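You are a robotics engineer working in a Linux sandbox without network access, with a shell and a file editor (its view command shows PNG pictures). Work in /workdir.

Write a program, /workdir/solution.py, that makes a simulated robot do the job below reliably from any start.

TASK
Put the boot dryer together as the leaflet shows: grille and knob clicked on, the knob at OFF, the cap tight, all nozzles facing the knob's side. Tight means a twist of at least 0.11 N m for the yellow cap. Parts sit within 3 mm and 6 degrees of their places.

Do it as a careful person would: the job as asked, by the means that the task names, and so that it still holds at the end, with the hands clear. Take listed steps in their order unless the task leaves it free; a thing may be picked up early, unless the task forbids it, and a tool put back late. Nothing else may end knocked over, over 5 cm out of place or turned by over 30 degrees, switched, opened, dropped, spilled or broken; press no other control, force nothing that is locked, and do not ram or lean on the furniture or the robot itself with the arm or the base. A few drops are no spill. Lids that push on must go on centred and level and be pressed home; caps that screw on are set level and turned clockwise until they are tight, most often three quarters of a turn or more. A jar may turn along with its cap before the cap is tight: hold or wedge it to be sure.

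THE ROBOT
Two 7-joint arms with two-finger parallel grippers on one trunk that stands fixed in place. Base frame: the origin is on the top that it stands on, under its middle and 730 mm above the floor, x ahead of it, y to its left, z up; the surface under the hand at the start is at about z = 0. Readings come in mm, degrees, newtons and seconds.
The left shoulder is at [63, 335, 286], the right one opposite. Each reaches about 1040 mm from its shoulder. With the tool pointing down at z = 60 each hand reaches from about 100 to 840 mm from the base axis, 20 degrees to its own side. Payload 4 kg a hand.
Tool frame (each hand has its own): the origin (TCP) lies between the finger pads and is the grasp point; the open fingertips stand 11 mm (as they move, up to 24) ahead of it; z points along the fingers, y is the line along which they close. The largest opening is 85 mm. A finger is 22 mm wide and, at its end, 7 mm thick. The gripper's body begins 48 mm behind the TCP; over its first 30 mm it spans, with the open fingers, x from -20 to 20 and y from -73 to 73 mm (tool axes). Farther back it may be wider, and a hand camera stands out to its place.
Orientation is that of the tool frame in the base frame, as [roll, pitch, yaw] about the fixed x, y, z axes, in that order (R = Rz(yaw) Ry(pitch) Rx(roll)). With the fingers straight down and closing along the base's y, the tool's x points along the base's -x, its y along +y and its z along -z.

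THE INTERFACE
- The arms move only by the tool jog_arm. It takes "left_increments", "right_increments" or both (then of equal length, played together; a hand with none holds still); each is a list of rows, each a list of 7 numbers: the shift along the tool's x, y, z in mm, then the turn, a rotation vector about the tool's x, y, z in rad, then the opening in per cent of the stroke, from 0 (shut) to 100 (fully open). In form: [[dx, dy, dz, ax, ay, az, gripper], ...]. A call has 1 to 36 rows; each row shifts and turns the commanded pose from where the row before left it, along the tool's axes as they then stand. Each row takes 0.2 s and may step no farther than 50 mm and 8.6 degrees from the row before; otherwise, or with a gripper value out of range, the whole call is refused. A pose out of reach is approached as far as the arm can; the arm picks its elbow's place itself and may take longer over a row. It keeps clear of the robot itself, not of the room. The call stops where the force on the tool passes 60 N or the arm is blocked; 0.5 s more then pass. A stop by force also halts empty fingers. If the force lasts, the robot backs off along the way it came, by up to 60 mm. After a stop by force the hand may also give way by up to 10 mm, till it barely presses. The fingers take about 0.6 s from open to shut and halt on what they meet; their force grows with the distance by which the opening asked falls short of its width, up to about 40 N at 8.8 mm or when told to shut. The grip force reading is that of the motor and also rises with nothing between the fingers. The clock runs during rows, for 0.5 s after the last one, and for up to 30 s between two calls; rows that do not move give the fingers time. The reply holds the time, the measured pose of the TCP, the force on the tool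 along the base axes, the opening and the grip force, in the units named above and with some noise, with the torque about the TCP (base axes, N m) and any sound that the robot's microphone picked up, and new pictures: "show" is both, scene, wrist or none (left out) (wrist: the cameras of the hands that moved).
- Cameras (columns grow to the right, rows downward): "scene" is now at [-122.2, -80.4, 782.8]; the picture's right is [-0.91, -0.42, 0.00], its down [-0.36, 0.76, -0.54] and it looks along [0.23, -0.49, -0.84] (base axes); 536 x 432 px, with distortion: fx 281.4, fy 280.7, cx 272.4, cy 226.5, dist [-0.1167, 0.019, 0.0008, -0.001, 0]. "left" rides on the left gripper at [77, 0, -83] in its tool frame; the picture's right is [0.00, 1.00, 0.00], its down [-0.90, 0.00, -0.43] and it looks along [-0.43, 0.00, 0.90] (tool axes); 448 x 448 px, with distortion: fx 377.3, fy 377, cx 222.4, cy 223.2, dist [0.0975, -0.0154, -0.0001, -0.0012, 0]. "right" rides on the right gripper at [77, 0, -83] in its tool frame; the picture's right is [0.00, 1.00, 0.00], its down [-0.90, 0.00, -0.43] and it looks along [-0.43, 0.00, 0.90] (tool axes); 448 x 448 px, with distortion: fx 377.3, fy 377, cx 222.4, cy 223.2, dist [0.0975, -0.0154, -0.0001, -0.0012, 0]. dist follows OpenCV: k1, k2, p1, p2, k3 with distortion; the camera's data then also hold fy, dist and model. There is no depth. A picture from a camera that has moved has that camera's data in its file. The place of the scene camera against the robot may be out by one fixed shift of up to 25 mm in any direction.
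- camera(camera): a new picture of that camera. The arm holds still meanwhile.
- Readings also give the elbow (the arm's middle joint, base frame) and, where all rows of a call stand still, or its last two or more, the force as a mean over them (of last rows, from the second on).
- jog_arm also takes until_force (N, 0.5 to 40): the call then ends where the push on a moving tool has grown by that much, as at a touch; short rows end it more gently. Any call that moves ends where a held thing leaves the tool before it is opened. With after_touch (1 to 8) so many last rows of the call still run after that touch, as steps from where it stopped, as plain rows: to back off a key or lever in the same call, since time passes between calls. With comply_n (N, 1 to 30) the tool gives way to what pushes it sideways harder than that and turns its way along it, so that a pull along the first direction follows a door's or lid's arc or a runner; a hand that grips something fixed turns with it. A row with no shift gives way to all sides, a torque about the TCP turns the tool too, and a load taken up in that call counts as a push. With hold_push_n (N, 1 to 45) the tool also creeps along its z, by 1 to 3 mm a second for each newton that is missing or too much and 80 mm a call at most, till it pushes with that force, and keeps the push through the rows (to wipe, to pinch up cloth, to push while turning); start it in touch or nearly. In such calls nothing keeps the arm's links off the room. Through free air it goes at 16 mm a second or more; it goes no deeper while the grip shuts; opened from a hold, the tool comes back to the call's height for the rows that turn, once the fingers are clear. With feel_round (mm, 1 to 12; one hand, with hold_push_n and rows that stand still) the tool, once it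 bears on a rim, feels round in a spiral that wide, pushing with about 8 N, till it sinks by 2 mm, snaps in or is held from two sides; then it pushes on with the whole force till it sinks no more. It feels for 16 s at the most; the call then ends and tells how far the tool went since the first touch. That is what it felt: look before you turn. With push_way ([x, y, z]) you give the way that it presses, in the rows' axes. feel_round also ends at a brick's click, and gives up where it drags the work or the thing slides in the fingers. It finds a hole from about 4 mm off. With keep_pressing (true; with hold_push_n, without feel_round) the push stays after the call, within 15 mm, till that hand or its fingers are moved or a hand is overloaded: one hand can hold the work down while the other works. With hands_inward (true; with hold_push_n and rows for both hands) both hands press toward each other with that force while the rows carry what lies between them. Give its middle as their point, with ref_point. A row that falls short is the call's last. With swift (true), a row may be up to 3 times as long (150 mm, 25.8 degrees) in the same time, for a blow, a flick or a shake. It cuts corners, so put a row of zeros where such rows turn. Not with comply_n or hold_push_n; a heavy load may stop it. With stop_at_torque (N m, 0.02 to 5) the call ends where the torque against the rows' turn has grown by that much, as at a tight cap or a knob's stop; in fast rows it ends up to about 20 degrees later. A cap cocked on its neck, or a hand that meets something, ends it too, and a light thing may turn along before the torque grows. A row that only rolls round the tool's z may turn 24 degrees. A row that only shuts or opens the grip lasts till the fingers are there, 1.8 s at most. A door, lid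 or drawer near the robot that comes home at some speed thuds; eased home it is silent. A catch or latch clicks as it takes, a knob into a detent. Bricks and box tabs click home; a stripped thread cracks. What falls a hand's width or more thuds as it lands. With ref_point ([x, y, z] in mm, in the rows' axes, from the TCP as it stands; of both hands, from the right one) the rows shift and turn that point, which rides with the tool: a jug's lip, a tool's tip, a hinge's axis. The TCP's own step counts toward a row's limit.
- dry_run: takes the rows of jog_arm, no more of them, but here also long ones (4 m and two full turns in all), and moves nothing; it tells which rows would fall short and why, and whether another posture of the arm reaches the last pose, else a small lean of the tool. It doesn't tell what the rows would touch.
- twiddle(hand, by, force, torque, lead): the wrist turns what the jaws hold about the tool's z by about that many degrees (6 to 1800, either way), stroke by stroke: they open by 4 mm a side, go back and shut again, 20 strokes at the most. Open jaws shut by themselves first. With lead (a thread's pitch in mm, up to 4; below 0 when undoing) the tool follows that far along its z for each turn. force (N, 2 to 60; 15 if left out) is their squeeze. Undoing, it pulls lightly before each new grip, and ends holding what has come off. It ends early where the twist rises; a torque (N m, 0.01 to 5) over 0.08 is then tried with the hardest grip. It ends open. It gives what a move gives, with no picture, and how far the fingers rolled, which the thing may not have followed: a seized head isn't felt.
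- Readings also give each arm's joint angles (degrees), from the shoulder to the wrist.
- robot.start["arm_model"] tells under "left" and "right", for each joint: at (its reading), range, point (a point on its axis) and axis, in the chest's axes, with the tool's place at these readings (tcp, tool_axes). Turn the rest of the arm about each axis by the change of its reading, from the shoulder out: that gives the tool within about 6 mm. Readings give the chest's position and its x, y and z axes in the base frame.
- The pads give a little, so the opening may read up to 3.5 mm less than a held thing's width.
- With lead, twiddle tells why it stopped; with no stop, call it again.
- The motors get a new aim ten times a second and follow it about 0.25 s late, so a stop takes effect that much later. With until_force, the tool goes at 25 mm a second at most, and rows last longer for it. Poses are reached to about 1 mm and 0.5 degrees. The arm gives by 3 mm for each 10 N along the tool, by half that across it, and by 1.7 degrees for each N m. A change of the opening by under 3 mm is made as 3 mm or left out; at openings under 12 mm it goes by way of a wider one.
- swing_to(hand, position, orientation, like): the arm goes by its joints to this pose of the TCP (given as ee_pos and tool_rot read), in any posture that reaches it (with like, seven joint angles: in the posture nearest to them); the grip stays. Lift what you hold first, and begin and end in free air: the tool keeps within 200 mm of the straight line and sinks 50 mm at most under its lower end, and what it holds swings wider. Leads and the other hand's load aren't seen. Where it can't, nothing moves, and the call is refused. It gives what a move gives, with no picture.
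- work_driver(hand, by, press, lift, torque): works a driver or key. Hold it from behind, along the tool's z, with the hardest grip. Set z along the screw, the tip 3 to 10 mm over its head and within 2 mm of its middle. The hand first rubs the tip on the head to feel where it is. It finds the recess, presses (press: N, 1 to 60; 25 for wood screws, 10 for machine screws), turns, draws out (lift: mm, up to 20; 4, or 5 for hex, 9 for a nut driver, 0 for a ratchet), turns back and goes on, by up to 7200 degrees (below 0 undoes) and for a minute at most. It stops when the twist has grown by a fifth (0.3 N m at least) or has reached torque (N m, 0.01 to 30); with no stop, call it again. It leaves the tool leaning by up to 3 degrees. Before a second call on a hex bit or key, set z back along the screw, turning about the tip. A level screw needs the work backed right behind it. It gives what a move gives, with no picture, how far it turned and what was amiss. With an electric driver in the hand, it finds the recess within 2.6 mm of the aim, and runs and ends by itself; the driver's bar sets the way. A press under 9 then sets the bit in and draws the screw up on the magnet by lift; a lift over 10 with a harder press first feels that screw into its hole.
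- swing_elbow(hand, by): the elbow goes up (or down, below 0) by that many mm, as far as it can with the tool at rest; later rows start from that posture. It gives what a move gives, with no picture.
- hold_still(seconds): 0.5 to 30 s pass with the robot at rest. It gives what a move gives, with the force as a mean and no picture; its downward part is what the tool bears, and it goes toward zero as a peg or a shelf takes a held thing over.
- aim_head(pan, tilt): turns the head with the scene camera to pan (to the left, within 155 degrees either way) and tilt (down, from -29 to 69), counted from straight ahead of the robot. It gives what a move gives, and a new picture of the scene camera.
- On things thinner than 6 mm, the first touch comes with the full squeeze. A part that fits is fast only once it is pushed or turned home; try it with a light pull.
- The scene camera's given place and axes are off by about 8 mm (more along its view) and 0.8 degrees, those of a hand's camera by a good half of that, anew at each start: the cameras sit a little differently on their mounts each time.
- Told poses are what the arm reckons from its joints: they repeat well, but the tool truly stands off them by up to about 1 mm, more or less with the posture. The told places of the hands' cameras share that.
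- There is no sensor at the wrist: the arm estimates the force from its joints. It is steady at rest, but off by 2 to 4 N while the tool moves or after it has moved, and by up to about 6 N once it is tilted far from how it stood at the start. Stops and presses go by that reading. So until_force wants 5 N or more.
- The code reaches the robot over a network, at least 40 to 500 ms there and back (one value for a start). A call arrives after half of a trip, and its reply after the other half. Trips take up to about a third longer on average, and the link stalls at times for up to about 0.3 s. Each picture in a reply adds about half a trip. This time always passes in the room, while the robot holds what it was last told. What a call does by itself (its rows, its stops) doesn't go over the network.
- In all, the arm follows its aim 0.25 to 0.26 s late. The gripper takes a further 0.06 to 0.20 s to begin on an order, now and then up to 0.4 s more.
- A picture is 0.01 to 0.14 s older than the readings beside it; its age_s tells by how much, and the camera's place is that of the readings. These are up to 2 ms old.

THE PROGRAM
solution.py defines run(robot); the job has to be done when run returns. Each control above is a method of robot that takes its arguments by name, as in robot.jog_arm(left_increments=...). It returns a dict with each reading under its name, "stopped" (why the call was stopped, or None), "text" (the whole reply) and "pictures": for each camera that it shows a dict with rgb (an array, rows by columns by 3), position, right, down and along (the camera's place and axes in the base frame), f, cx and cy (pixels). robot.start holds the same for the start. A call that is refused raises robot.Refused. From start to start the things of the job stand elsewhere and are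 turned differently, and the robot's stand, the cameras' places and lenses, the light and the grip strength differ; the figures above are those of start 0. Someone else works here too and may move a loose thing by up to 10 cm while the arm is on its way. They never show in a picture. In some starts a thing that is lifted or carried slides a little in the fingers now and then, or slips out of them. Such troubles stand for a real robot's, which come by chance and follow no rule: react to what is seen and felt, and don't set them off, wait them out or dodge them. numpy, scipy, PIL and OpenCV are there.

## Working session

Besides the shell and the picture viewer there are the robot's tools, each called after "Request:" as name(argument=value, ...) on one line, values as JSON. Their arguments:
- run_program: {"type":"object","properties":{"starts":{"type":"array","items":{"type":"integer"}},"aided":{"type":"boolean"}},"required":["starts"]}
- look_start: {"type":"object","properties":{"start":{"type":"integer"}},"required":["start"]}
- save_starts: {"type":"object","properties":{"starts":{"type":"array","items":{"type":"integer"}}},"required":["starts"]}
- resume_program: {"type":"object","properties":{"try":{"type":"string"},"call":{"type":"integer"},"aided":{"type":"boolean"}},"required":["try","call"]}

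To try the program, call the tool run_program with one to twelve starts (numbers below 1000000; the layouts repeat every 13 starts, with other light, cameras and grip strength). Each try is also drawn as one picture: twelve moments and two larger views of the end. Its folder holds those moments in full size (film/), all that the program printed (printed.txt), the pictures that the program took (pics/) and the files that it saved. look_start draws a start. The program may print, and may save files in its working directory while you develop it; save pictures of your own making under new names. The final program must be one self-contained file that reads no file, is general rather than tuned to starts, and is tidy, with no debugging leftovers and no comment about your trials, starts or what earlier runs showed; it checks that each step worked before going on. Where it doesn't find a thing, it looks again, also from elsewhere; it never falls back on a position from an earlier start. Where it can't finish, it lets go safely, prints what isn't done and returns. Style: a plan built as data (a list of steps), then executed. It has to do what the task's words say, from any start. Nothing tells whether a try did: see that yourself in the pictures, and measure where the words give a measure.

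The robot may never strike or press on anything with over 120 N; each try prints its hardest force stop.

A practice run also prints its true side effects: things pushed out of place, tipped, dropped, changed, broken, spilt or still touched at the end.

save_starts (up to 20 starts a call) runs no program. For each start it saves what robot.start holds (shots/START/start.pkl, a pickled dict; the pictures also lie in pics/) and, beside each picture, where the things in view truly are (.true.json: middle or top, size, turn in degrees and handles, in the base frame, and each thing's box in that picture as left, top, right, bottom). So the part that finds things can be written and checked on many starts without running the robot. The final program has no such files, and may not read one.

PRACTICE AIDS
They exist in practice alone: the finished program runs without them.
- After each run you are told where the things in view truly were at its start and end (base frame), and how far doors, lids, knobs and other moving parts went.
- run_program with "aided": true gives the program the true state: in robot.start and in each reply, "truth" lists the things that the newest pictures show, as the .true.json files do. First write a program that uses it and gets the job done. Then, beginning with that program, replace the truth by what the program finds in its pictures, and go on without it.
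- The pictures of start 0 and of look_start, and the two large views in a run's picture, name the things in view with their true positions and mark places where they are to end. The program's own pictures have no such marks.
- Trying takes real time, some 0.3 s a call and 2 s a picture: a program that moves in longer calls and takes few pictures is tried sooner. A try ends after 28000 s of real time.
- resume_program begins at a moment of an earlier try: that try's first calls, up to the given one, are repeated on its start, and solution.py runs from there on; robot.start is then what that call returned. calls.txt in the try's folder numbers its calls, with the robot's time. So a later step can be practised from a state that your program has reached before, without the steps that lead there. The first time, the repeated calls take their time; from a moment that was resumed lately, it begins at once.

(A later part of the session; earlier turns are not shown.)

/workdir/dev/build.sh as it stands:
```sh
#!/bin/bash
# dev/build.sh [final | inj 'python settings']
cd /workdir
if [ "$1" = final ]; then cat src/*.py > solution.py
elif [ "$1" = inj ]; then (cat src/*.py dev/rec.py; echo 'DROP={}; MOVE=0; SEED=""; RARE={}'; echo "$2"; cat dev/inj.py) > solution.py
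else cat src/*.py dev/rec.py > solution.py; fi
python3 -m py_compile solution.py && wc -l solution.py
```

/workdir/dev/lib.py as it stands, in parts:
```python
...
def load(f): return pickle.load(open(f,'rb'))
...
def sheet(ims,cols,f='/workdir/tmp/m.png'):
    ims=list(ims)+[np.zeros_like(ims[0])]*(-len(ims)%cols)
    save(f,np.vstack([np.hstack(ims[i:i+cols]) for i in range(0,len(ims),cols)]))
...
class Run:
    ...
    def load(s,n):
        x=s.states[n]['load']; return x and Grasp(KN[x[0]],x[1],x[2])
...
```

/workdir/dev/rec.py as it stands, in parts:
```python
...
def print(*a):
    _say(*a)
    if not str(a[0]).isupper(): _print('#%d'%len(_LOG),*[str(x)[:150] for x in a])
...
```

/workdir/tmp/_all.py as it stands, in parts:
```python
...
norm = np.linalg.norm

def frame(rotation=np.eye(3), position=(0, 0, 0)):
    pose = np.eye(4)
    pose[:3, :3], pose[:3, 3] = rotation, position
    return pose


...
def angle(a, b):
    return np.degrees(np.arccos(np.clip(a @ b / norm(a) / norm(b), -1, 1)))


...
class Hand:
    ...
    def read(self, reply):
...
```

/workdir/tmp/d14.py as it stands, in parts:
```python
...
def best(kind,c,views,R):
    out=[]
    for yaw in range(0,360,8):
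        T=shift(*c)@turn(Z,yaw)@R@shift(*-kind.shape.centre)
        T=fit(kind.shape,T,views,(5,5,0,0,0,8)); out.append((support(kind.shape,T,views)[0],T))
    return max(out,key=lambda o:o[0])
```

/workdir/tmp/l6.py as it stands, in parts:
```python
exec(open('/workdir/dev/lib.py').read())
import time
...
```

Request:
run_program(starts=[3,5,12,33,35,37])

```text
start 3: the program ran to its end; ended at 881 s after 430 calls; force stops 0; side effects: none; picture: runs/026_start3/film.png
truly, at the start (base frame, mm): fan housing middle [214.0, -599.0, 38.0], turned 75.0 degrees; air duct middle [237.0, -994.0, 51.0], turned 91.0 degrees; air duct middle [157.0, -994.0, 51.0], turned 91.0 degrees; air duct middle [236.0, -922.0, 51.0], turned 91.0 degrees; air duct middle [156.0, -922.0, 51.0], turned 91.0 degrees; air duct middle [235.0, -850.0, 51.0], turned 91.0 degrees; air duct middle [155.0, -850.0, 51.0], turned 91.0 degrees; orange boot nozzle middle [190.0, -335.0, 56.0], turned 74.0 degrees; blue shoe nozzle middle [187.0, -263.0, 59.0], turned 74.0 degrees; orange boot nozzle middle [228.0, -204.0, 56.0], turned 74.0 degrees; blue shoe nozzle middle [224.0, -132.0, 59.0], turned 74.0 degrees; white filter middle [371.0, -988.0, 8.0], turned 102.0 degrees; green scent capsule middle [322.0, -326.0, 21.0], turned 112.0 degrees; yellow cap middle [382.0, -246.0, 13.0], turned 96.0 degrees; timer knob middle [340.0, -187.0, 9.0], turned 116.0 degrees; red side board middle [390.0, 70.0, 43.0], turned 90.0 degrees
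truly, at the end (base frame, mm): fan housing middle [214.0, -599.0, 38.0], turned 75.0 degrees; air duct middle [202.0, -467.0, 160.0], turned 164.0 degrees; air duct middle [140.0, -710.0, 160.0], turned 75.0 degrees; air duct middle [139.0, -709.0, 90.0], turned 75.0 degrees; air duct middle [160.0, -632.0, 90.0], turned 75.0 degrees; air duct middle [202.0, -467.0, 90.0], turned 165.0 degrees; air duct middle [183.0, -544.0, 90.0], turned 75.0 degrees; orange boot nozzle middle [162.0, -716.0, 235.0], turned 75.0 degrees; blue shoe nozzle middle [159.0, -632.0, 168.0], turned 75.0 degrees; orange boot nozzle middle [224.0, -474.0, 235.0], turned 74.0 degrees; blue shoe nozzle middle [182.0, -544.0, 168.0], turned 75.0 degrees; blue grille middle [228.0, -696.0, 71.0], turned 76.0 degrees; yellow cap middle [255.0, -595.0, 78.0], turned 24.0 degrees; timer knob middle [278.0, -507.0, 75.0], turned 76.0 degrees; red side board middle [390.0, 70.0, 43.0], turned 90.0 degrees; red side board middle [336.0, 70.0, 43.0], turned 90.0 degrees
#430 The boot dryer is put together.
cpu 49 MB 184

start 5: the program ran to its end; ended at 867 s after 425 calls; force stops 0; side effects: none; picture: runs/026_start5/film.png
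truly, at the start (base frame, mm): fan housing middle [194.0, -614.0, 38.0], turned 92.0 degrees; air duct middle [188.0, -1005.0, 51.0], turned 95.0 degrees; air duct middle [261.0, -926.0, 51.0], turned 95.0 degrees; air duct middle [181.0, -933.0, 51.0], turned 95.0 degrees; air duct middle [255.0, -854.0, 51.0], turned 95.0 degrees; air duct middle [175.0, -861.0, 51.0], turned 95.0 degrees; orange boot nozzle middle [212.0, -368.0, 56.0], turned 96.0 degrees; blue shoe nozzle middle [182.0, -303.0, 59.0], turned 96.0 degrees; orange boot nozzle middle [197.0, -233.0, 56.0], turned 96.0 degrees; blue shoe nozzle middle [167.0, -168.0, 59.0], turned 96.0 degrees; white filter middle [372.0, -938.0, 8.0], turned 84.0 degrees; green scent capsule middle [325.0, -415.0, 21.0], turned 117.0 degrees; blue grille middle [400.0, -748.0, 12.0], turned 87.0 degrees; yellow cap middle [301.0, -288.0, 13.0], turned 94.0 degrees; timer knob middle [351.0, -172.0, 9.0], turned 147.0 degrees; red side board middle [390.0, 70.0, 43.0], turned 90.0 degrees
truly, at the end (base frame, mm): fan housing middle [194.0, -614.0, 38.0], turned 92.0 degrees; air duct middle [153.0, -740.0, 160.0], turned 91.0 degrees; air duct middle [145.0, -490.0, 160.0], turned 91.0 degrees; air duct middle [153.0, -740.0, 90.0], turned 91.0 degrees; air duct middle [151.0, -660.0, 90.0], turned 92.0 degrees; air duct middle [148.0, -570.0, 90.0], turned 92.0 degrees; air duct middle [145.0, -490.0, 90.0], turned 91.0 degrees; orange boot nozzle middle [176.0, -740.0, 235.0], turned 91.0 degrees; blue shoe nozzle middle [151.0, -660.0, 168.0], turned 92.0 degrees; orange boot nozzle middle [168.0, -489.0, 235.0], turned 91.0 degrees; blue shoe nozzle middle [148.0, -570.0, 168.0], turned 92.0 degrees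; blue grille middle [235.0, -702.0, 71.0], turned 92.0 degrees; yellow cap middle [232.0, -598.0, 78.0], turned 23.0 degrees; timer knob middle [229.0, -508.0, 75.0], turned 92.0 degrees; red side board middle [390.0, 70.0, 43.0], turned 90.0 degrees; red side board middle [336.0, 70.0, 43.0], turned 90.0 degrees
#425 The boot dryer is put together.
cpu 47 MB 185

start 12: the program ran to its end; ended at 804 s after 433 calls; force stops 0; side effects: none; picture: runs/026_start12/film.png
truly, at the start (base frame, mm): fan housing middle [193.0, -609.0, 38.0], turned 97.0 degrees; air duct middle [208.0, -991.0, 51.0], turned 93.0 degrees; air duct middle [128.0, -996.0, 51.0], turned 93.0 degrees; air duct middle [204.0, -919.0, 51.0], turned 93.0 degrees; air duct middle [124.0, -924.0, 51.0], turned 93.0 degrees; air duct middle [200.0, -848.0, 51.0], turned 93.0 degrees; air duct middle [120.0, -852.0, 51.0], turned 93.0 degrees; orange boot nozzle middle [274.0, -363.0, 56.0], turned 93.0 degrees; blue shoe nozzle middle [247.0, -296.0, 59.0], turned 93.0 degrees; orange boot nozzle middle [267.0, -227.0, 56.0], turned 93.0 degrees; blue shoe nozzle middle [241.0, -160.0, 59.0], turned 93.0 degrees; white filter middle [398.0, -865.0, 8.0], turned 93.0 degrees; green scent capsule middle [388.0, -441.0, 21.0], turned 105.0 degrees; blue grille middle [387.0, -755.0, 12.0], turned 96.0 degrees; yellow cap middle [356.0, -258.0, 13.0], turned 123.0 degrees; timer knob middle [375.0, -140.0, 9.0], turned 156.0 degrees
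truly, at the end (base frame, mm): fan housing middle [193.0, -608.0, 38.0], turned 98.0 degrees; air duct middle [164.0, -737.0, 160.0], turned 97.0 degrees; air duct middle [133.0, -491.0, 160.0], turned 97.0 degrees; air duct middle [155.0, -658.0, 90.0], turned 97.0 degrees; air duct middle [164.0, -738.0, 90.0], turned 97.0 degrees; air duct middle [143.0, -569.0, 90.0], turned 97.0 degrees; air duct middle [132.0, -490.0, 90.0], turned 97.0 degrees; orange boot nozzle middle [186.0, -735.0, 235.0], turned 97.0 degrees; blue shoe nozzle middle [154.0, -658.0, 168.0], turned 97.0 degrees; orange boot nozzle middle [155.0, -488.0, 235.0], turned 97.0 degrees; blue shoe nozzle middle [143.0, -569.0, 168.0], turned 97.0 degrees; blue grille middle [242.0, -692.0, 71.0], turned 98.0 degrees; yellow cap middle [229.0, -588.0, 78.0], turned 56.0 degrees; timer knob middle [217.0, -499.0, 75.0], turned 97.0 degrees; red side board middle [390.0, 70.0, 43.0], turned 90.0 degrees; red side board middle [336.0, 70.0, 43.0], turned 90.0 degrees
#433 The boot dryer is put together.
cpu 50 MB 188

start 33: the program ran to its end; ended at 751 s after 416 calls; force stops 0; side effects: none; picture: runs/026_start33/film.png
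truly, at the start (base frame, mm): fan housing middle [233.0, -482.0, 38.0], turned 85.0 degrees; air duct middle [284.0, -845.0, 51.0], turned 102.0 degrees; air duct middle [206.0, -861.0, 51.0], turned 102.0 degrees; air duct middle [269.0, -774.0, 51.0], turned 102.0 degrees; air duct middle [191.0, -790.0, 51.0], turned 102.0 degrees; air duct middle [255.0, -704.0, 51.0], turned 102.0 degrees; air duct middle [176.0, -720.0, 51.0], turned 102.0 degrees; orange boot nozzle middle [199.0, -245.0, 56.0], turned 93.0 degrees; blue shoe nozzle middle [172.0, -178.0, 59.0], turned 93.0 degrees; orange boot nozzle middle [192.0, -109.0, 56.0], turned 93.0 degrees; blue shoe nozzle middle [166.0, -42.0, 59.0], turned 93.0 degrees; white filter middle [406.0, -878.0, 8.0], turned 89.0 degrees; green scent capsule middle [381.0, -351.0, 21.0], turned 106.0 degrees; blue grille middle [375.0, -748.0, 12.0], turned 90.0 degrees; yellow cap middle [336.0, -252.0, 13.0], turned 123.0 degrees; timer knob middle [274.0, -32.0, 9.0], turned 163.0 degrees
truly, at the end (base frame, mm): fan housing middle [234.0, -481.0, 38.0], turned 85.0 degrees; air duct middle [200.0, -354.0, 160.0], turned 86.0 degrees; air duct middle [178.0, -602.0, 160.0], turned -5.0 degrees; air duct middle [186.0, -523.0, 90.0], turned 85.0 degrees; air duct middle [178.0, -602.0, 90.0], turned 85.0 degrees; air duct middle [199.0, -353.0, 90.0], turned 176.0 degrees; air duct middle [193.0, -433.0, 90.0], turned 176.0 degrees; blue shoe nozzle middle [186.0, -523.0, 168.0], turned 85.0 degrees; orange boot nozzle middle [223.0, -355.0, 235.0], turned 86.0 degrees; blue shoe nozzle middle [192.0, -433.0, 168.0], turned 85.0 degrees; blue grille middle [264.0, -574.0, 71.0], turned 86.0 degrees; yellow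 cap middle [273.0, -469.0, 78.0], turned 75.0 degrees; timer knob middle [280.0, -380.0, 75.0], turned 86.0 degrees; red side board middle [390.0, 170.0, 43.0], turned 90.0 degrees; red side board middle [336.0, 170.0, 43.0], turned 90.0 degrees; divider middle [282.0, 170.0, 43.0], turned 90.0 degrees
#416 The boot dryer is put together.
cpu 46 MB 189

start 35: the program ran to its end; ended at 852 s after 428 calls; force stops 0; side effects: none; picture: runs/026_start35/film.png
truly, at the start (base frame, mm): fan housing middle [180.0, -581.0, 38.0], turned 96.0 degrees; air duct middle [219.0, -983.0, 51.0], turned 92.0 degrees; air duct middle [139.0, -985.0, 51.0], turned 92.0 degrees; air duct middle [217.0, -911.0, 51.0], turned 92.0 degrees; air duct middle [137.0, -913.0, 51.0], turned 92.0 degrees; air duct middle [214.0, -839.0, 51.0], turned 92.0 degrees; air duct middle [134.0, -841.0, 51.0], turned 92.0 degrees; orange boot nozzle middle [254.0, -353.0, 56.0], turned 106.0 degrees; blue shoe nozzle middle [214.0, -294.0, 59.0], turned 106.0 degrees; orange boot nozzle middle [217.0, -222.0, 56.0], turned 106.0 degrees; blue shoe nozzle middle [176.0, -163.0, 59.0], turned 106.0 degrees; white filter middle [355.0, -931.0, 8.0], turned 76.0 degrees; green scent capsule middle [379.0, -345.0, 21.0], turned 109.0 degrees; blue grille middle [380.0, -712.0, 12.0], turned 59.0 degrees; yellow cap middle [402.0, -232.0, 13.0], turned 106.0 degrees; timer knob middle [387.0, -149.0, 9.0], turned 161.0 degrees
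truly, at the end (base frame, mm): fan housing middle [180.0, -581.0, 38.0], turned 96.0 degrees; air duct middle [149.0, -710.0, 160.0], turned 96.0 degrees; air duct middle [123.0, -462.0, 160.0], turned -174.0 degrees; air duct middle [149.0, -710.0, 90.0], turned 96.0 degrees; air duct middle [141.0, -631.0, 90.0], turned 96.0 degrees; air duct middle [131.0, -541.0, 90.0], turned 96.0 degrees; air duct middle [122.0, -462.0, 90.0], turned 96.0 degrees; orange boot nozzle middle [172.0, -707.0, 235.0], turned 96.0 degrees; blue shoe nozzle middle [141.0, -631.0, 168.0], turned 96.0 degrees; orange boot nozzle middle [145.0, -459.0, 235.0], turned 96.0 degrees; blue shoe nozzle middle [131.0, -541.0, 168.0], turned 96.0 degrees; blue grille middle [228.0, -666.0, 71.0], turned 96.0 degrees; yellow cap middle [216.0, -562.0, 78.0], turned 48.0 degrees; timer knob middle [207.0, -472.0, 75.0], turned 97.0 degrees; red side board middle [390.0, 70.0, 43.0], turned 90.0 degrees; red side board middle [336.0, 70.0, 43.0], turned 90.0 degrees
#428 The boot dryer is put together.
cpu 49 MB 184

start 37: the program ran to its end; ended at 794 s after 409 calls; force stops 0; side effects: none; picture: runs/026_start37/film.png
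truly, at the start (base frame, mm): fan housing middle [210.0, -481.0, 38.0], turned 92.0 degrees; air duct middle [276.0, -858.0, 51.0], turned 91.0 degrees; air duct middle [196.0, -859.0, 51.0], turned 91.0 degrees; air duct middle [275.0, -786.0, 51.0], turned 91.0 degrees; air duct middle [195.0, -787.0, 51.0], turned 91.0 degrees; air duct middle [274.0, -714.0, 51.0], turned 91.0 degrees; air duct middle [194.0, -715.0, 51.0], turned 91.0 degrees; orange boot nozzle middle [278.0, -247.0, 56.0], turned 103.0 degrees; blue shoe nozzle middle [241.0, -186.0, 59.0], turned 103.0 degrees; orange boot nozzle middle [248.0, -115.0, 56.0], turned 103.0 degrees; blue shoe nozzle middle [211.0, -53.0, 59.0], turned 103.0 degrees; white filter middle [368.0, -771.0, 8.0], turned 89.0 degrees; green scent capsule middle [408.0, -289.0, 21.0], turned 104.0 degrees; blue grille middle [377.0, -645.0, 12.0], turned 86.0 degrees; yellow cap middle [406.0, -172.0, 13.0], turned 114.0 degrees; timer knob middle [340.0, -49.0, 9.0], turned 140.0 degrees
truly, at the end (base frame, mm): fan housing middle [210.0, -481.0, 38.0], turned 92.0 degrees; air duct middle [170.0, -608.0, 160.0], turned 3.0 degrees; air duct middle [160.0, -358.0, 160.0], turned 92.0 degrees; air duct middle [170.0, -608.0, 90.0], turned 93.0 degrees; air duct middle [167.0, -528.0, 90.0], turned 92.0 degrees; air duct middle [163.0, -438.0, 90.0], turned 93.0 degrees; air duct middle [160.0, -358.0, 90.0], turned -178.0 degrees; blue shoe nozzle middle [166.0, -528.0, 168.0], turned 92.0 degrees; orange boot nozzle middle [183.0, -358.0, 235.0], turned 92.0 degrees; blue shoe nozzle middle [163.0, -438.0, 168.0], turned 93.0 degrees; blue grille middle [251.0, -570.0, 71.0], turned 92.0 degrees; yellow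 cap middle [247.0, -465.0, 78.0], turned 43.0 degrees; timer knob middle [244.0, -375.0, 75.0], turned 92.0 degrees; red side board middle [390.0, 170.0, 43.0], turned 90.0 degrees; red side board middle [336.0, 170.0, 43.0], turned 90.0 degrees; divider middle [282.0, 170.0, 43.0], turned 90.0 degrees
#409 The boot dryer is put together.
cpu 44 MB 186
```

View /workdir/runs/026_start33/film.png

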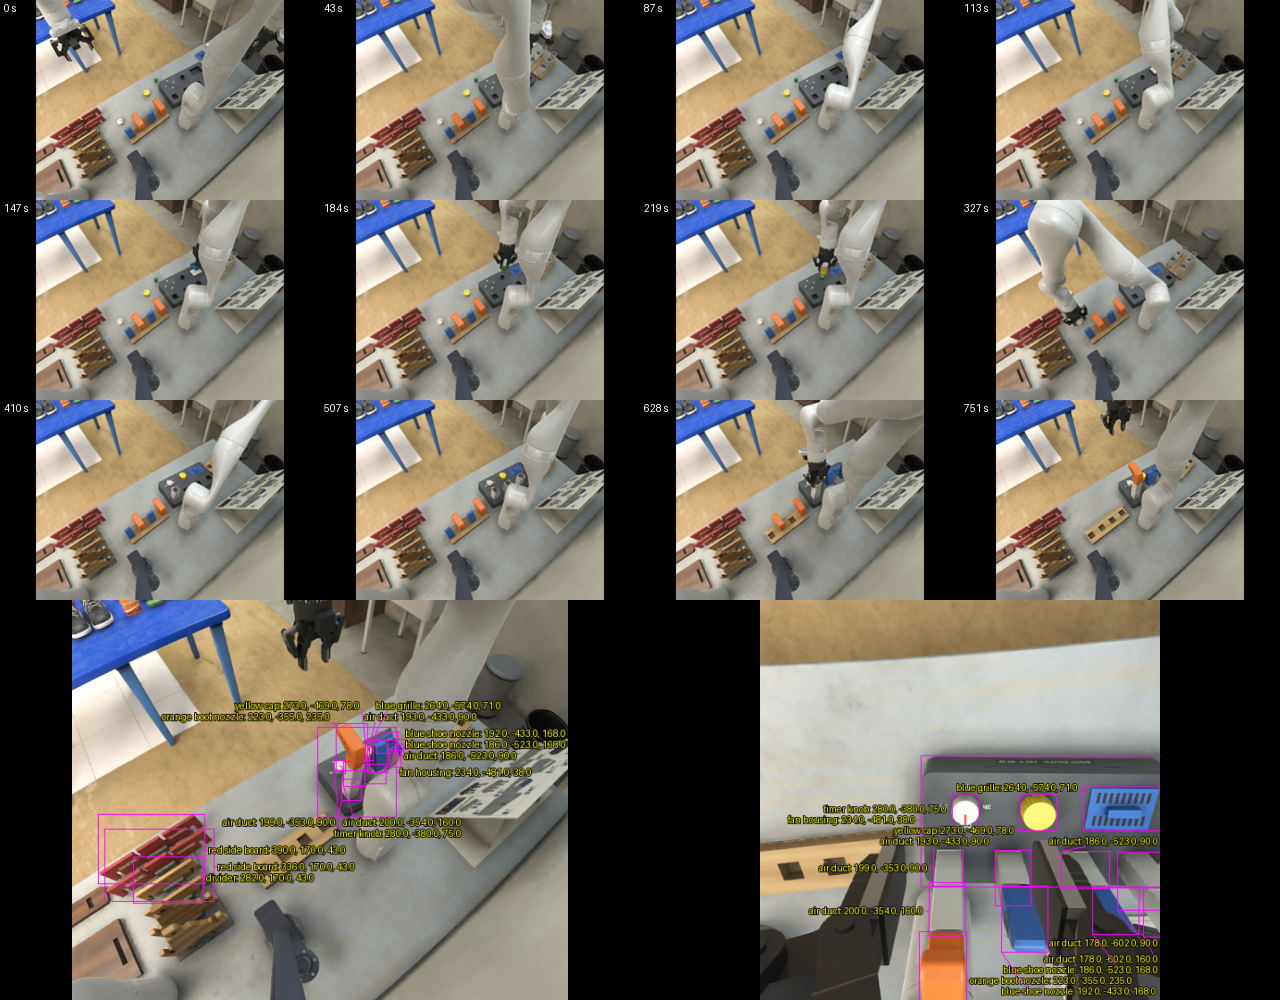

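```bash
cd /workdir; for d in runs/026_start*; do echo "== $d"; grep -c "> put" $d/notes.txt; grep -h "SEATED" $d/notes.txt | awk '{printf "%s ", $NF}'; echo; grep -h "snap\|crack\|thud" $d/notes.txt | cut -c1-150; done
```

```text
== runs/026_start12
15
0.4 0.4 0.3 0.2 0.8 0.3 0.7 0.3 1.2 0.5 1.2 0.9 1.6 1.8 
#76 t=174 jog_arm z 94.0 None snap
#169 t=389 jog_arm z 91.7 None snap
== runs/026_start3
15
1.5 0.2 0.3 0.7 0.9 0.3 0.6 0.4 2.7 0.2 1.2 1.1 0.7 1.3 
#77 t=213 jog_arm z 94.1 None snap
#171 t=433 jog_arm z 90.0 None snap
== runs/026_start33
15
1.2 0.1 0.5 0.5 0.6 0.6 0.8 0.6 0.0 0.4 0.6 0.7 0.8 0.9 
#77 t=162 jog_arm z 94.2 None snap
#164 t=358 jog_arm z 92.3 None snap
== runs/026_start35
15
1.6 0.2 0.4 0.2 0.5 0.4 0.6 0.7 0.6 0.5 0.5 0.8 1.4 1.5 
#76 t=198 jog_arm z 93.9 None snap
#166 t=410 jog_arm z 90.2 None snap
== runs/026_start37
15
0.9 0.3 0.4 0.5 0.5 0.4 0.3 0.7 0.3 0.5 0.8 0.3 1.5 0.6 
#72 t=164 jog_arm z 93.3 None snap
#157 t=369 jog_arm z 94.6 None snap
== runs/026_start5
15
0.5 0.2 0.5 0.4 0.7 0.3 0.6 0.9 0.1 2.0 1.4 0.7 1.2 1.9 
#80 t=206 jog_arm z 93.7 None snap
#165 t=411 jog_arm z 89.6 None snap
```

```bash
cd /workdir && ls shots | head -30; ls shots/1 shots/1/pics 2>/dev/null; python3 - <<'EOF'
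import json,glob
f=sorted(glob.glob('/workdir/shots/1/pics/*scene*.true.json'))[0]
d=json.load(open(f)); print(type(d)); 
t=d if isinstance(d,list) else d.get('things')
print([k for k in d] if isinstance(d,dict) else '')
for x in t[:3]: print(x)
print({x['name'] for x in t})
EOF
```

```text
0
1
10
11
12
2
3
4
5
6
7
8
9
shots/1:
pics
start.pkl

shots/1/pics:
000_left.json
000_left.png
000_left.true.json
000_right.json
000_right.png
000_right.true.json
000_scene.json
000_scene.png
000_scene.true.json
<class 'dict'>
['time_s', 'things']
{'name': 'fan housing', 'centre': [212.0, -505.0, 38.0], 'size': [320.0, 170.0, 76.0], 'yaw': 87.0, 'tilt': 0, 'foot_top_z': [0.0, 76.0], 'box': [263, 137, 367, 215]}
{'name': 'air duct', 'centre': [230.0, -875.0, 51.0], 'size': [35.0, 35.0, 90.0], 'yaw': 95.0, 'tilt': 0, 'foot_top_z': [6.0, 96.0], 'box': [375, 101, 391, 124]}
{'name': 'air duct', 'centre': [151.0, -882.0, 51.0], 'size': [35.0, 35.0, 90.0], 'yaw': 95.0, 'tilt': 0, 'foot_top_z': [6.0, 96.0], 'box': [392, 112, 409, 135]}
{'air duct', 'blue grille', 'blue shoe nozzle', 'red side board', 'orange boot nozzle', 'yellow cap', 'fan housing', 'timer knob', 'green scent capsule'}
```

View /workdir/tmp/r_leaf_a.png

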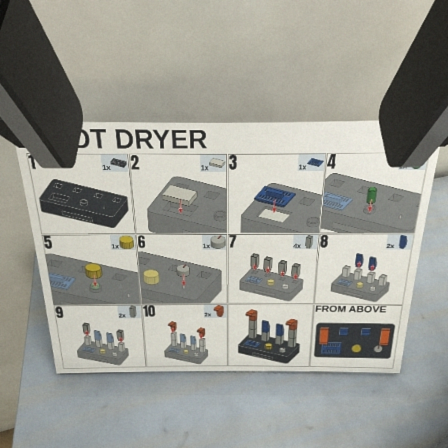

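```bash
cd /workdir && python3 - <<'EOF'
import cv2,numpy as np
ims=[]
for s in range(13):
    im=cv2.imread(f'shots/{s}/pics/000_scene.png')
    c=cv2.resize(im[110:310,356:536],None,fx=1.6,fy=1.6,interpolation=cv2.INTER_CUBIC); cv2.putText(c,str(s),(5,20),0,.7,(255,0,255),2); ims.append(c)
ims+=[np.zeros_like(ims[0])]*2
cv2.imwrite('tmp/m.png',np.vstack([np.hstack(ims[i:i+5]) for i in (0,5,10)]))
EOF
```

```text
(no output)
```

View /workdir/tmp/m.png

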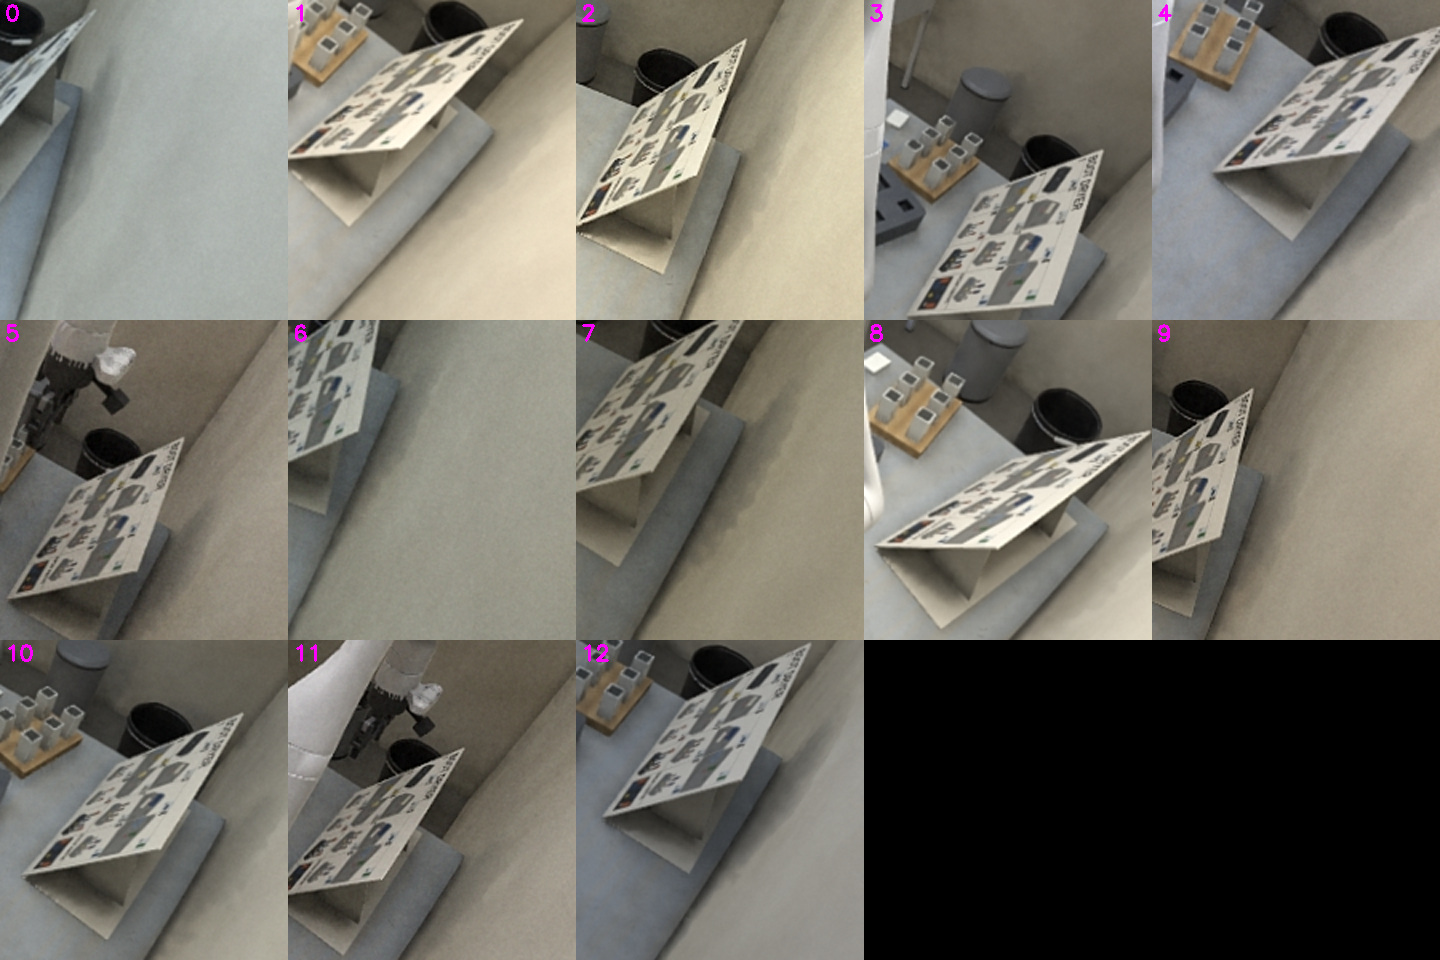

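```bash
cd /workdir && cat > tmp/lf.py <<'EOF'
exec(open('/workdir/dev/lib.py').read())
dirs={}
for d in sorted(glob.glob('/workdir/runs/02[0-6]_start*'))+sorted(glob.glob('/workdir/runs/01[89]_start*')):
    if os.path.exists(d+'/states.pkl') and len(load(d+'/states.pkl'))>80: dirs.setdefault(int(d.split('start')[1])%13,d)
print(dirs)
ims=[]
for k in sorted(dirs):
    R=Run(os.path.basename(dirs[k])); best=[]
    for n in R.looks:
        r=R.log[n-1][2]; p=r['pictures']['right']; e=np.array(p['position']); 
        tgt=np.array([10,-660,40.]); a=angle(tgt-e,np.array(p['along']))
        rgb=p['rgb'].astype(int)
        if a<24: best.append((a+norm(tgt-e)/30,n))
    best.sort(); 
    for _,n in (best[:1] or [(0,R.looks[0])]):
        im=R.log[n-1][2]['pictures']['right']['rgb'].copy(); cv2.putText(im,'%d #%d'%(k,n),(5,20),0,.7,(255,0,255),2); ims.append(cv2.resize(im,(340,340),interpolation=cv2.INTER_AREA))
    del R
sheet(ims,5)
EOF
python3 tmp/lf.py
```

```text
{0: '/workdir/runs/020_start26', 1: '/workdir/runs/020_start27', 3: '/workdir/runs/020_start29', 4: '/workdir/runs/020_start30', 5: '/workdir/runs/020_start31', 6: '/workdir/runs/020_start32', 9: '/workdir/runs/020_start35', 10: '/workdir/runs/020_start36', 11: '/workdir/runs/020_start37', 8: '/workdir/runs/023_start8', 12: '/workdir/runs/024_start12', 7: '/workdir/runs/026_start33', 2: '/workdir/runs/018_start2'}
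```

View /workdir/tmp/m.png

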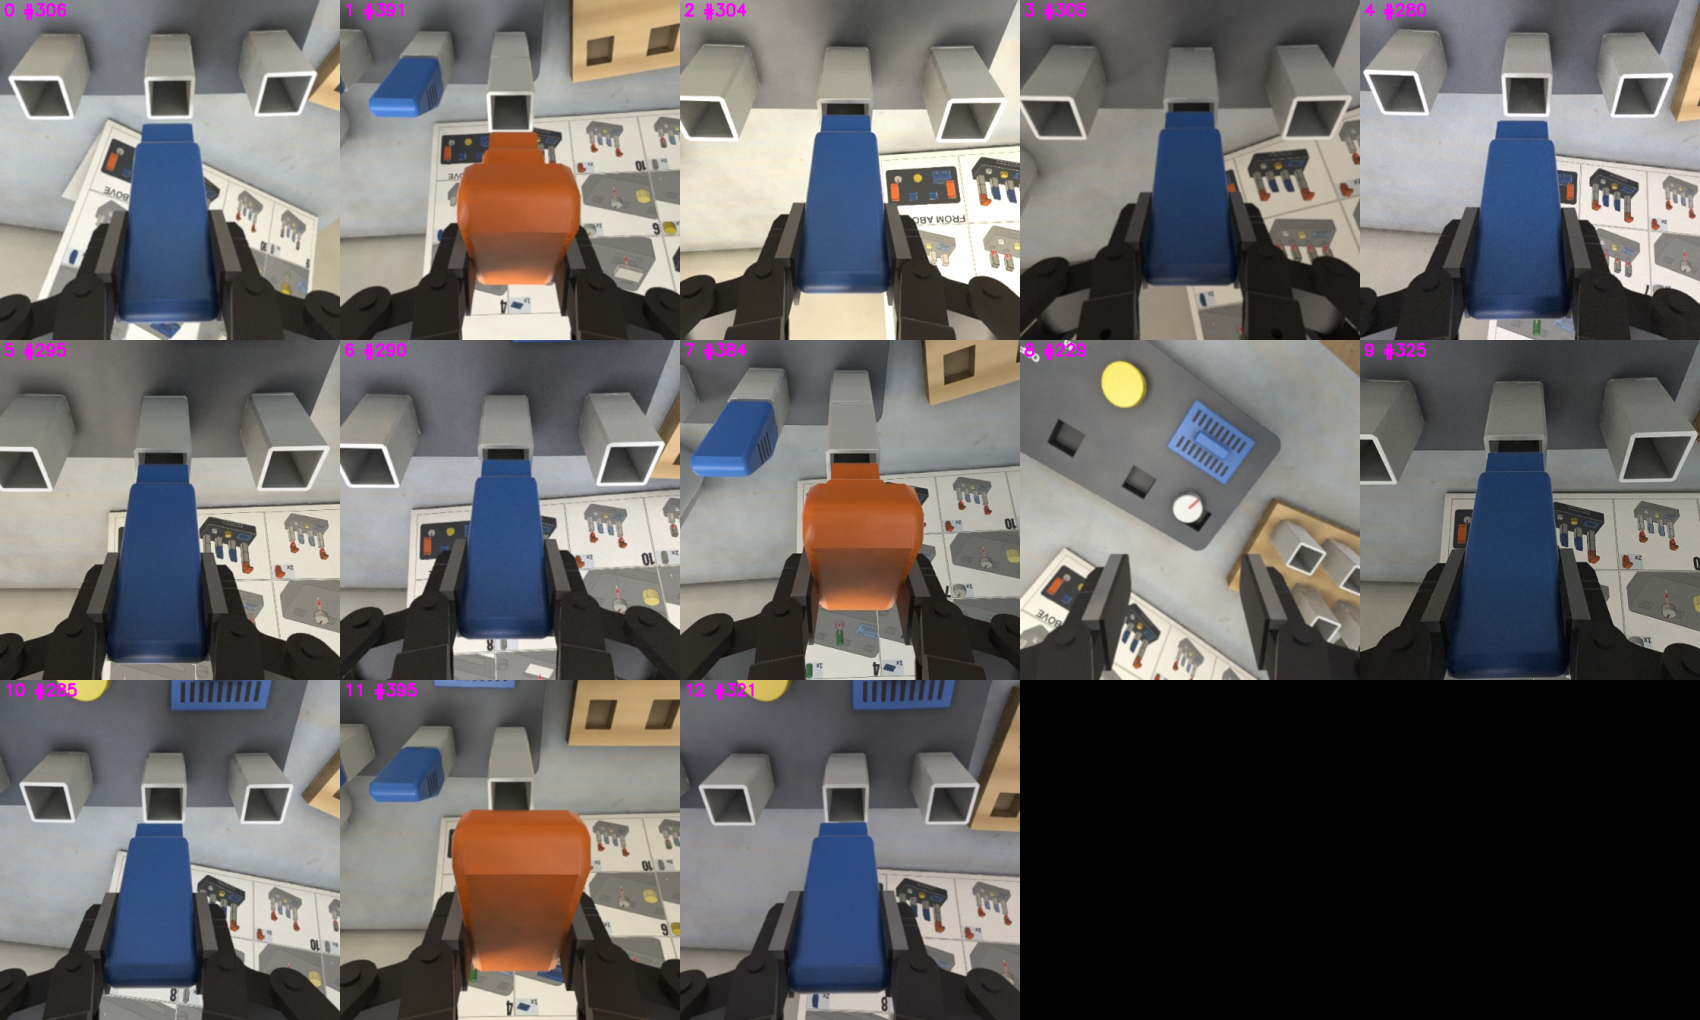

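```bash
cd /workdir
dev/build.sh final && python3 - <<'EOF'
import ast,re,collections
s=open('/workdir/solution.py').read(); t=ast.parse(s)
words=collections.Counter(n.id for n in ast.walk(t) if isinstance(n,ast.Name) and isinstance(n.ctx,ast.Load))
words+=collections.Counter(n.attr for n in ast.walk(t) if isinstance(n,ast.Attribute) and isinstance(n.ctx,ast.Load))
for n in ast.walk(t):
    if isinstance(n,(ast.FunctionDef,ast.ClassDef)) and not words[n.name] and not n.name.startswith('__'): print('unused def',n.name)
    if isinstance(n,ast.Attribute) and isinstance(n.ctx,ast.Store) and not words[n.attr]: print('unused attr',n.attr)
    if isinstance(n,ast.Name) and isinstance(n.ctx,ast.Store) and not words[n.id] and n.id!='_': print('unused name',n.id)
    if isinstance(n,ast.FunctionDef):
        used={m.id for m in ast.walk(n) if isinstance(m,ast.Name) and isinstance(m.ctx,ast.Load)}
        for a in n.args.args:
            if a.arg not in used and a.arg!='self': print('unused arg',n.name,a.arg)
        for m in ast.walk(n):
            if isinstance(m,ast.Name) and isinstance(m.ctx,ast.Store) and m.id not in used and m.id!='_': print('unused local',n.name,m.id)
    if isinstance(n,ast.alias) and not words[n.asname or n.name]: print('unused import',n.name)
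print([ (n.name) for n in ast.walk(t) if isinstance(n,(ast.FunctionDef,ast.ClassDef)) and not ast.get_docstring(n) and n.end_lineno-n.lineno>6])
print(max(map(len,s.splitlines())))
print(re.findall(r'.*\b(?:open|start\d|trial|debug|TODO)\b.*',s))
EOF
grep -n "print(" solution.py; grep -n -B3 -A1 "^# -----" solution.py | head -80
```

```text
1801 solution.py
unused def run
['Part', 'Job', 'run', '__init__', '_edge_rows', '__post_init__', '__init__', 'project', '__init__', 'read', '__init__', 'swing']
119
['        """Whether the open hand can get there without touching the part."""', '    """Settles what a round part\'s outline leaves open: which end is its hollow foot, and where its mark points."""']
1348:            print("The arm would not swing:", refusal)
1561:            print(f"The {self.load.kind.name} would not go in.")
1738:                print(f"Trying again to {step.title}: {setback}.")
1749:            print("While clearing the hand:", trouble)
1797:            print(f"Could not {step.title}: {trouble}.")
1801:    print("Not done: " + "; ".join(job.undone) + "." if job.undone else "The boot dryer is put together.")
14-from scipy.spatial import ConvexHull, cKDTree
15-from scipy.spatial.transform import Rotation
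16-
17:# ---------------------------------------------------------------- poses
18-
--
103-    return shift(*position) @ turn(Z, yaw) @ turn(Y, tilt) @ turn(X, 180)
104-
105-
106:# ---------------------------------------------------------------- shapes
107-
--
227-        return (left != right) | (left & self.sharp)
228-
229-
230:# ---------------------------------------------------------------- the gripper
231-
--
251-                    box((35, 102), (-16, 16), (-125, -84)), box((30, 85), (-48, 48), (-185, -135))], spacing=7)
252-
253-
254:# ---------------------------------------------------------------- the kit
255-# A part's frame has its origin in the middle of its foot, z up and x toward the knob's side.
--
382-STOCK = {BOOT: 2, GRILLE: 1, SHOE: 2, CAPSULE: 1, CAP: 1, DUCT: 6, KNOB: 1, FILTER: 1}
383-
384-
385:# ---------------------------------------------------------------- pictures
386-
--
571-
572-
573-
574:# ---------------------------------------------------------------- finding things
575-
--
726-    return next((end for end in pointed if end is not None), ends[0])
727-
728-
729:# ---------------------------------------------------------------- the arm
730-
--
856-        return View(self.reply["pictures"][self.side], self.pose, self.width, self.mount)
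857-
858-
859:# ---------------------------------------------------------------- what is known of the table
860-
--
1044-        return np.sum(1 - low[over, 2] / 220) / 4
1045-
1046-
1047:# ---------------------------------------------------------------- planning
1048-
--
1252-        return None, None
1253-
1254-
1255:# ---------------------------------------------------------------- doing the job
1256-
```

```bash
cd /workdir && for d in runs/01[89]_start* runs/020_start* runs/026_start*; do [ -f $d/notes.txt ] && grep -H "Trying again\|Could not" $d/notes.txt | cut -c1-190 | head -4; done; grep -h "locate" runs/026_start*/notes.txt | awk '{print $(NF-1), $NF}' | tr -d '[]' | sort -n | tail -5
```

```text
runs/019_start11/notes.txt:#128 t=269 Could not screw the cap tight: the cap is out of reach.
runs/019_start7/notes.txt:#156 t=368 Trying again to set the knob on the shaft: the knob was not where it had been seen.
runs/020_start26/notes.txt:#157 t=428 Trying again to set the knob on the shaft: the knob was not where it had been seen.
runs/020_start30/notes.txt:#53 t=125 Trying again to set the grille over the filter: the grille had shifted.
runs/020_start33/notes.txt:#158 t=360 Trying again to set the knob on the shaft: the knob was not where it had been seen.
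runs/020_start33/notes.txt:#175 t=395 Trying again to set the knob on the shaft: the knob was not where it had been seen.
runs/020_start33/notes.txt:#194 t=437 Trying again to set the knob on the shaft: the knob was not where it had been seen.
runs/020_start33/notes.txt:#210 t=472 Trying again to set the knob on the shaft: the knob was not where it had been seen.
runs/020_start35/notes.txt:#90 t=217 Trying again to put the capsule in the neck: the capsule slipped out of the fingers.
2.5 0.4
2.5 0.4
2.9 0.2
3.3 0.1
6. 
```

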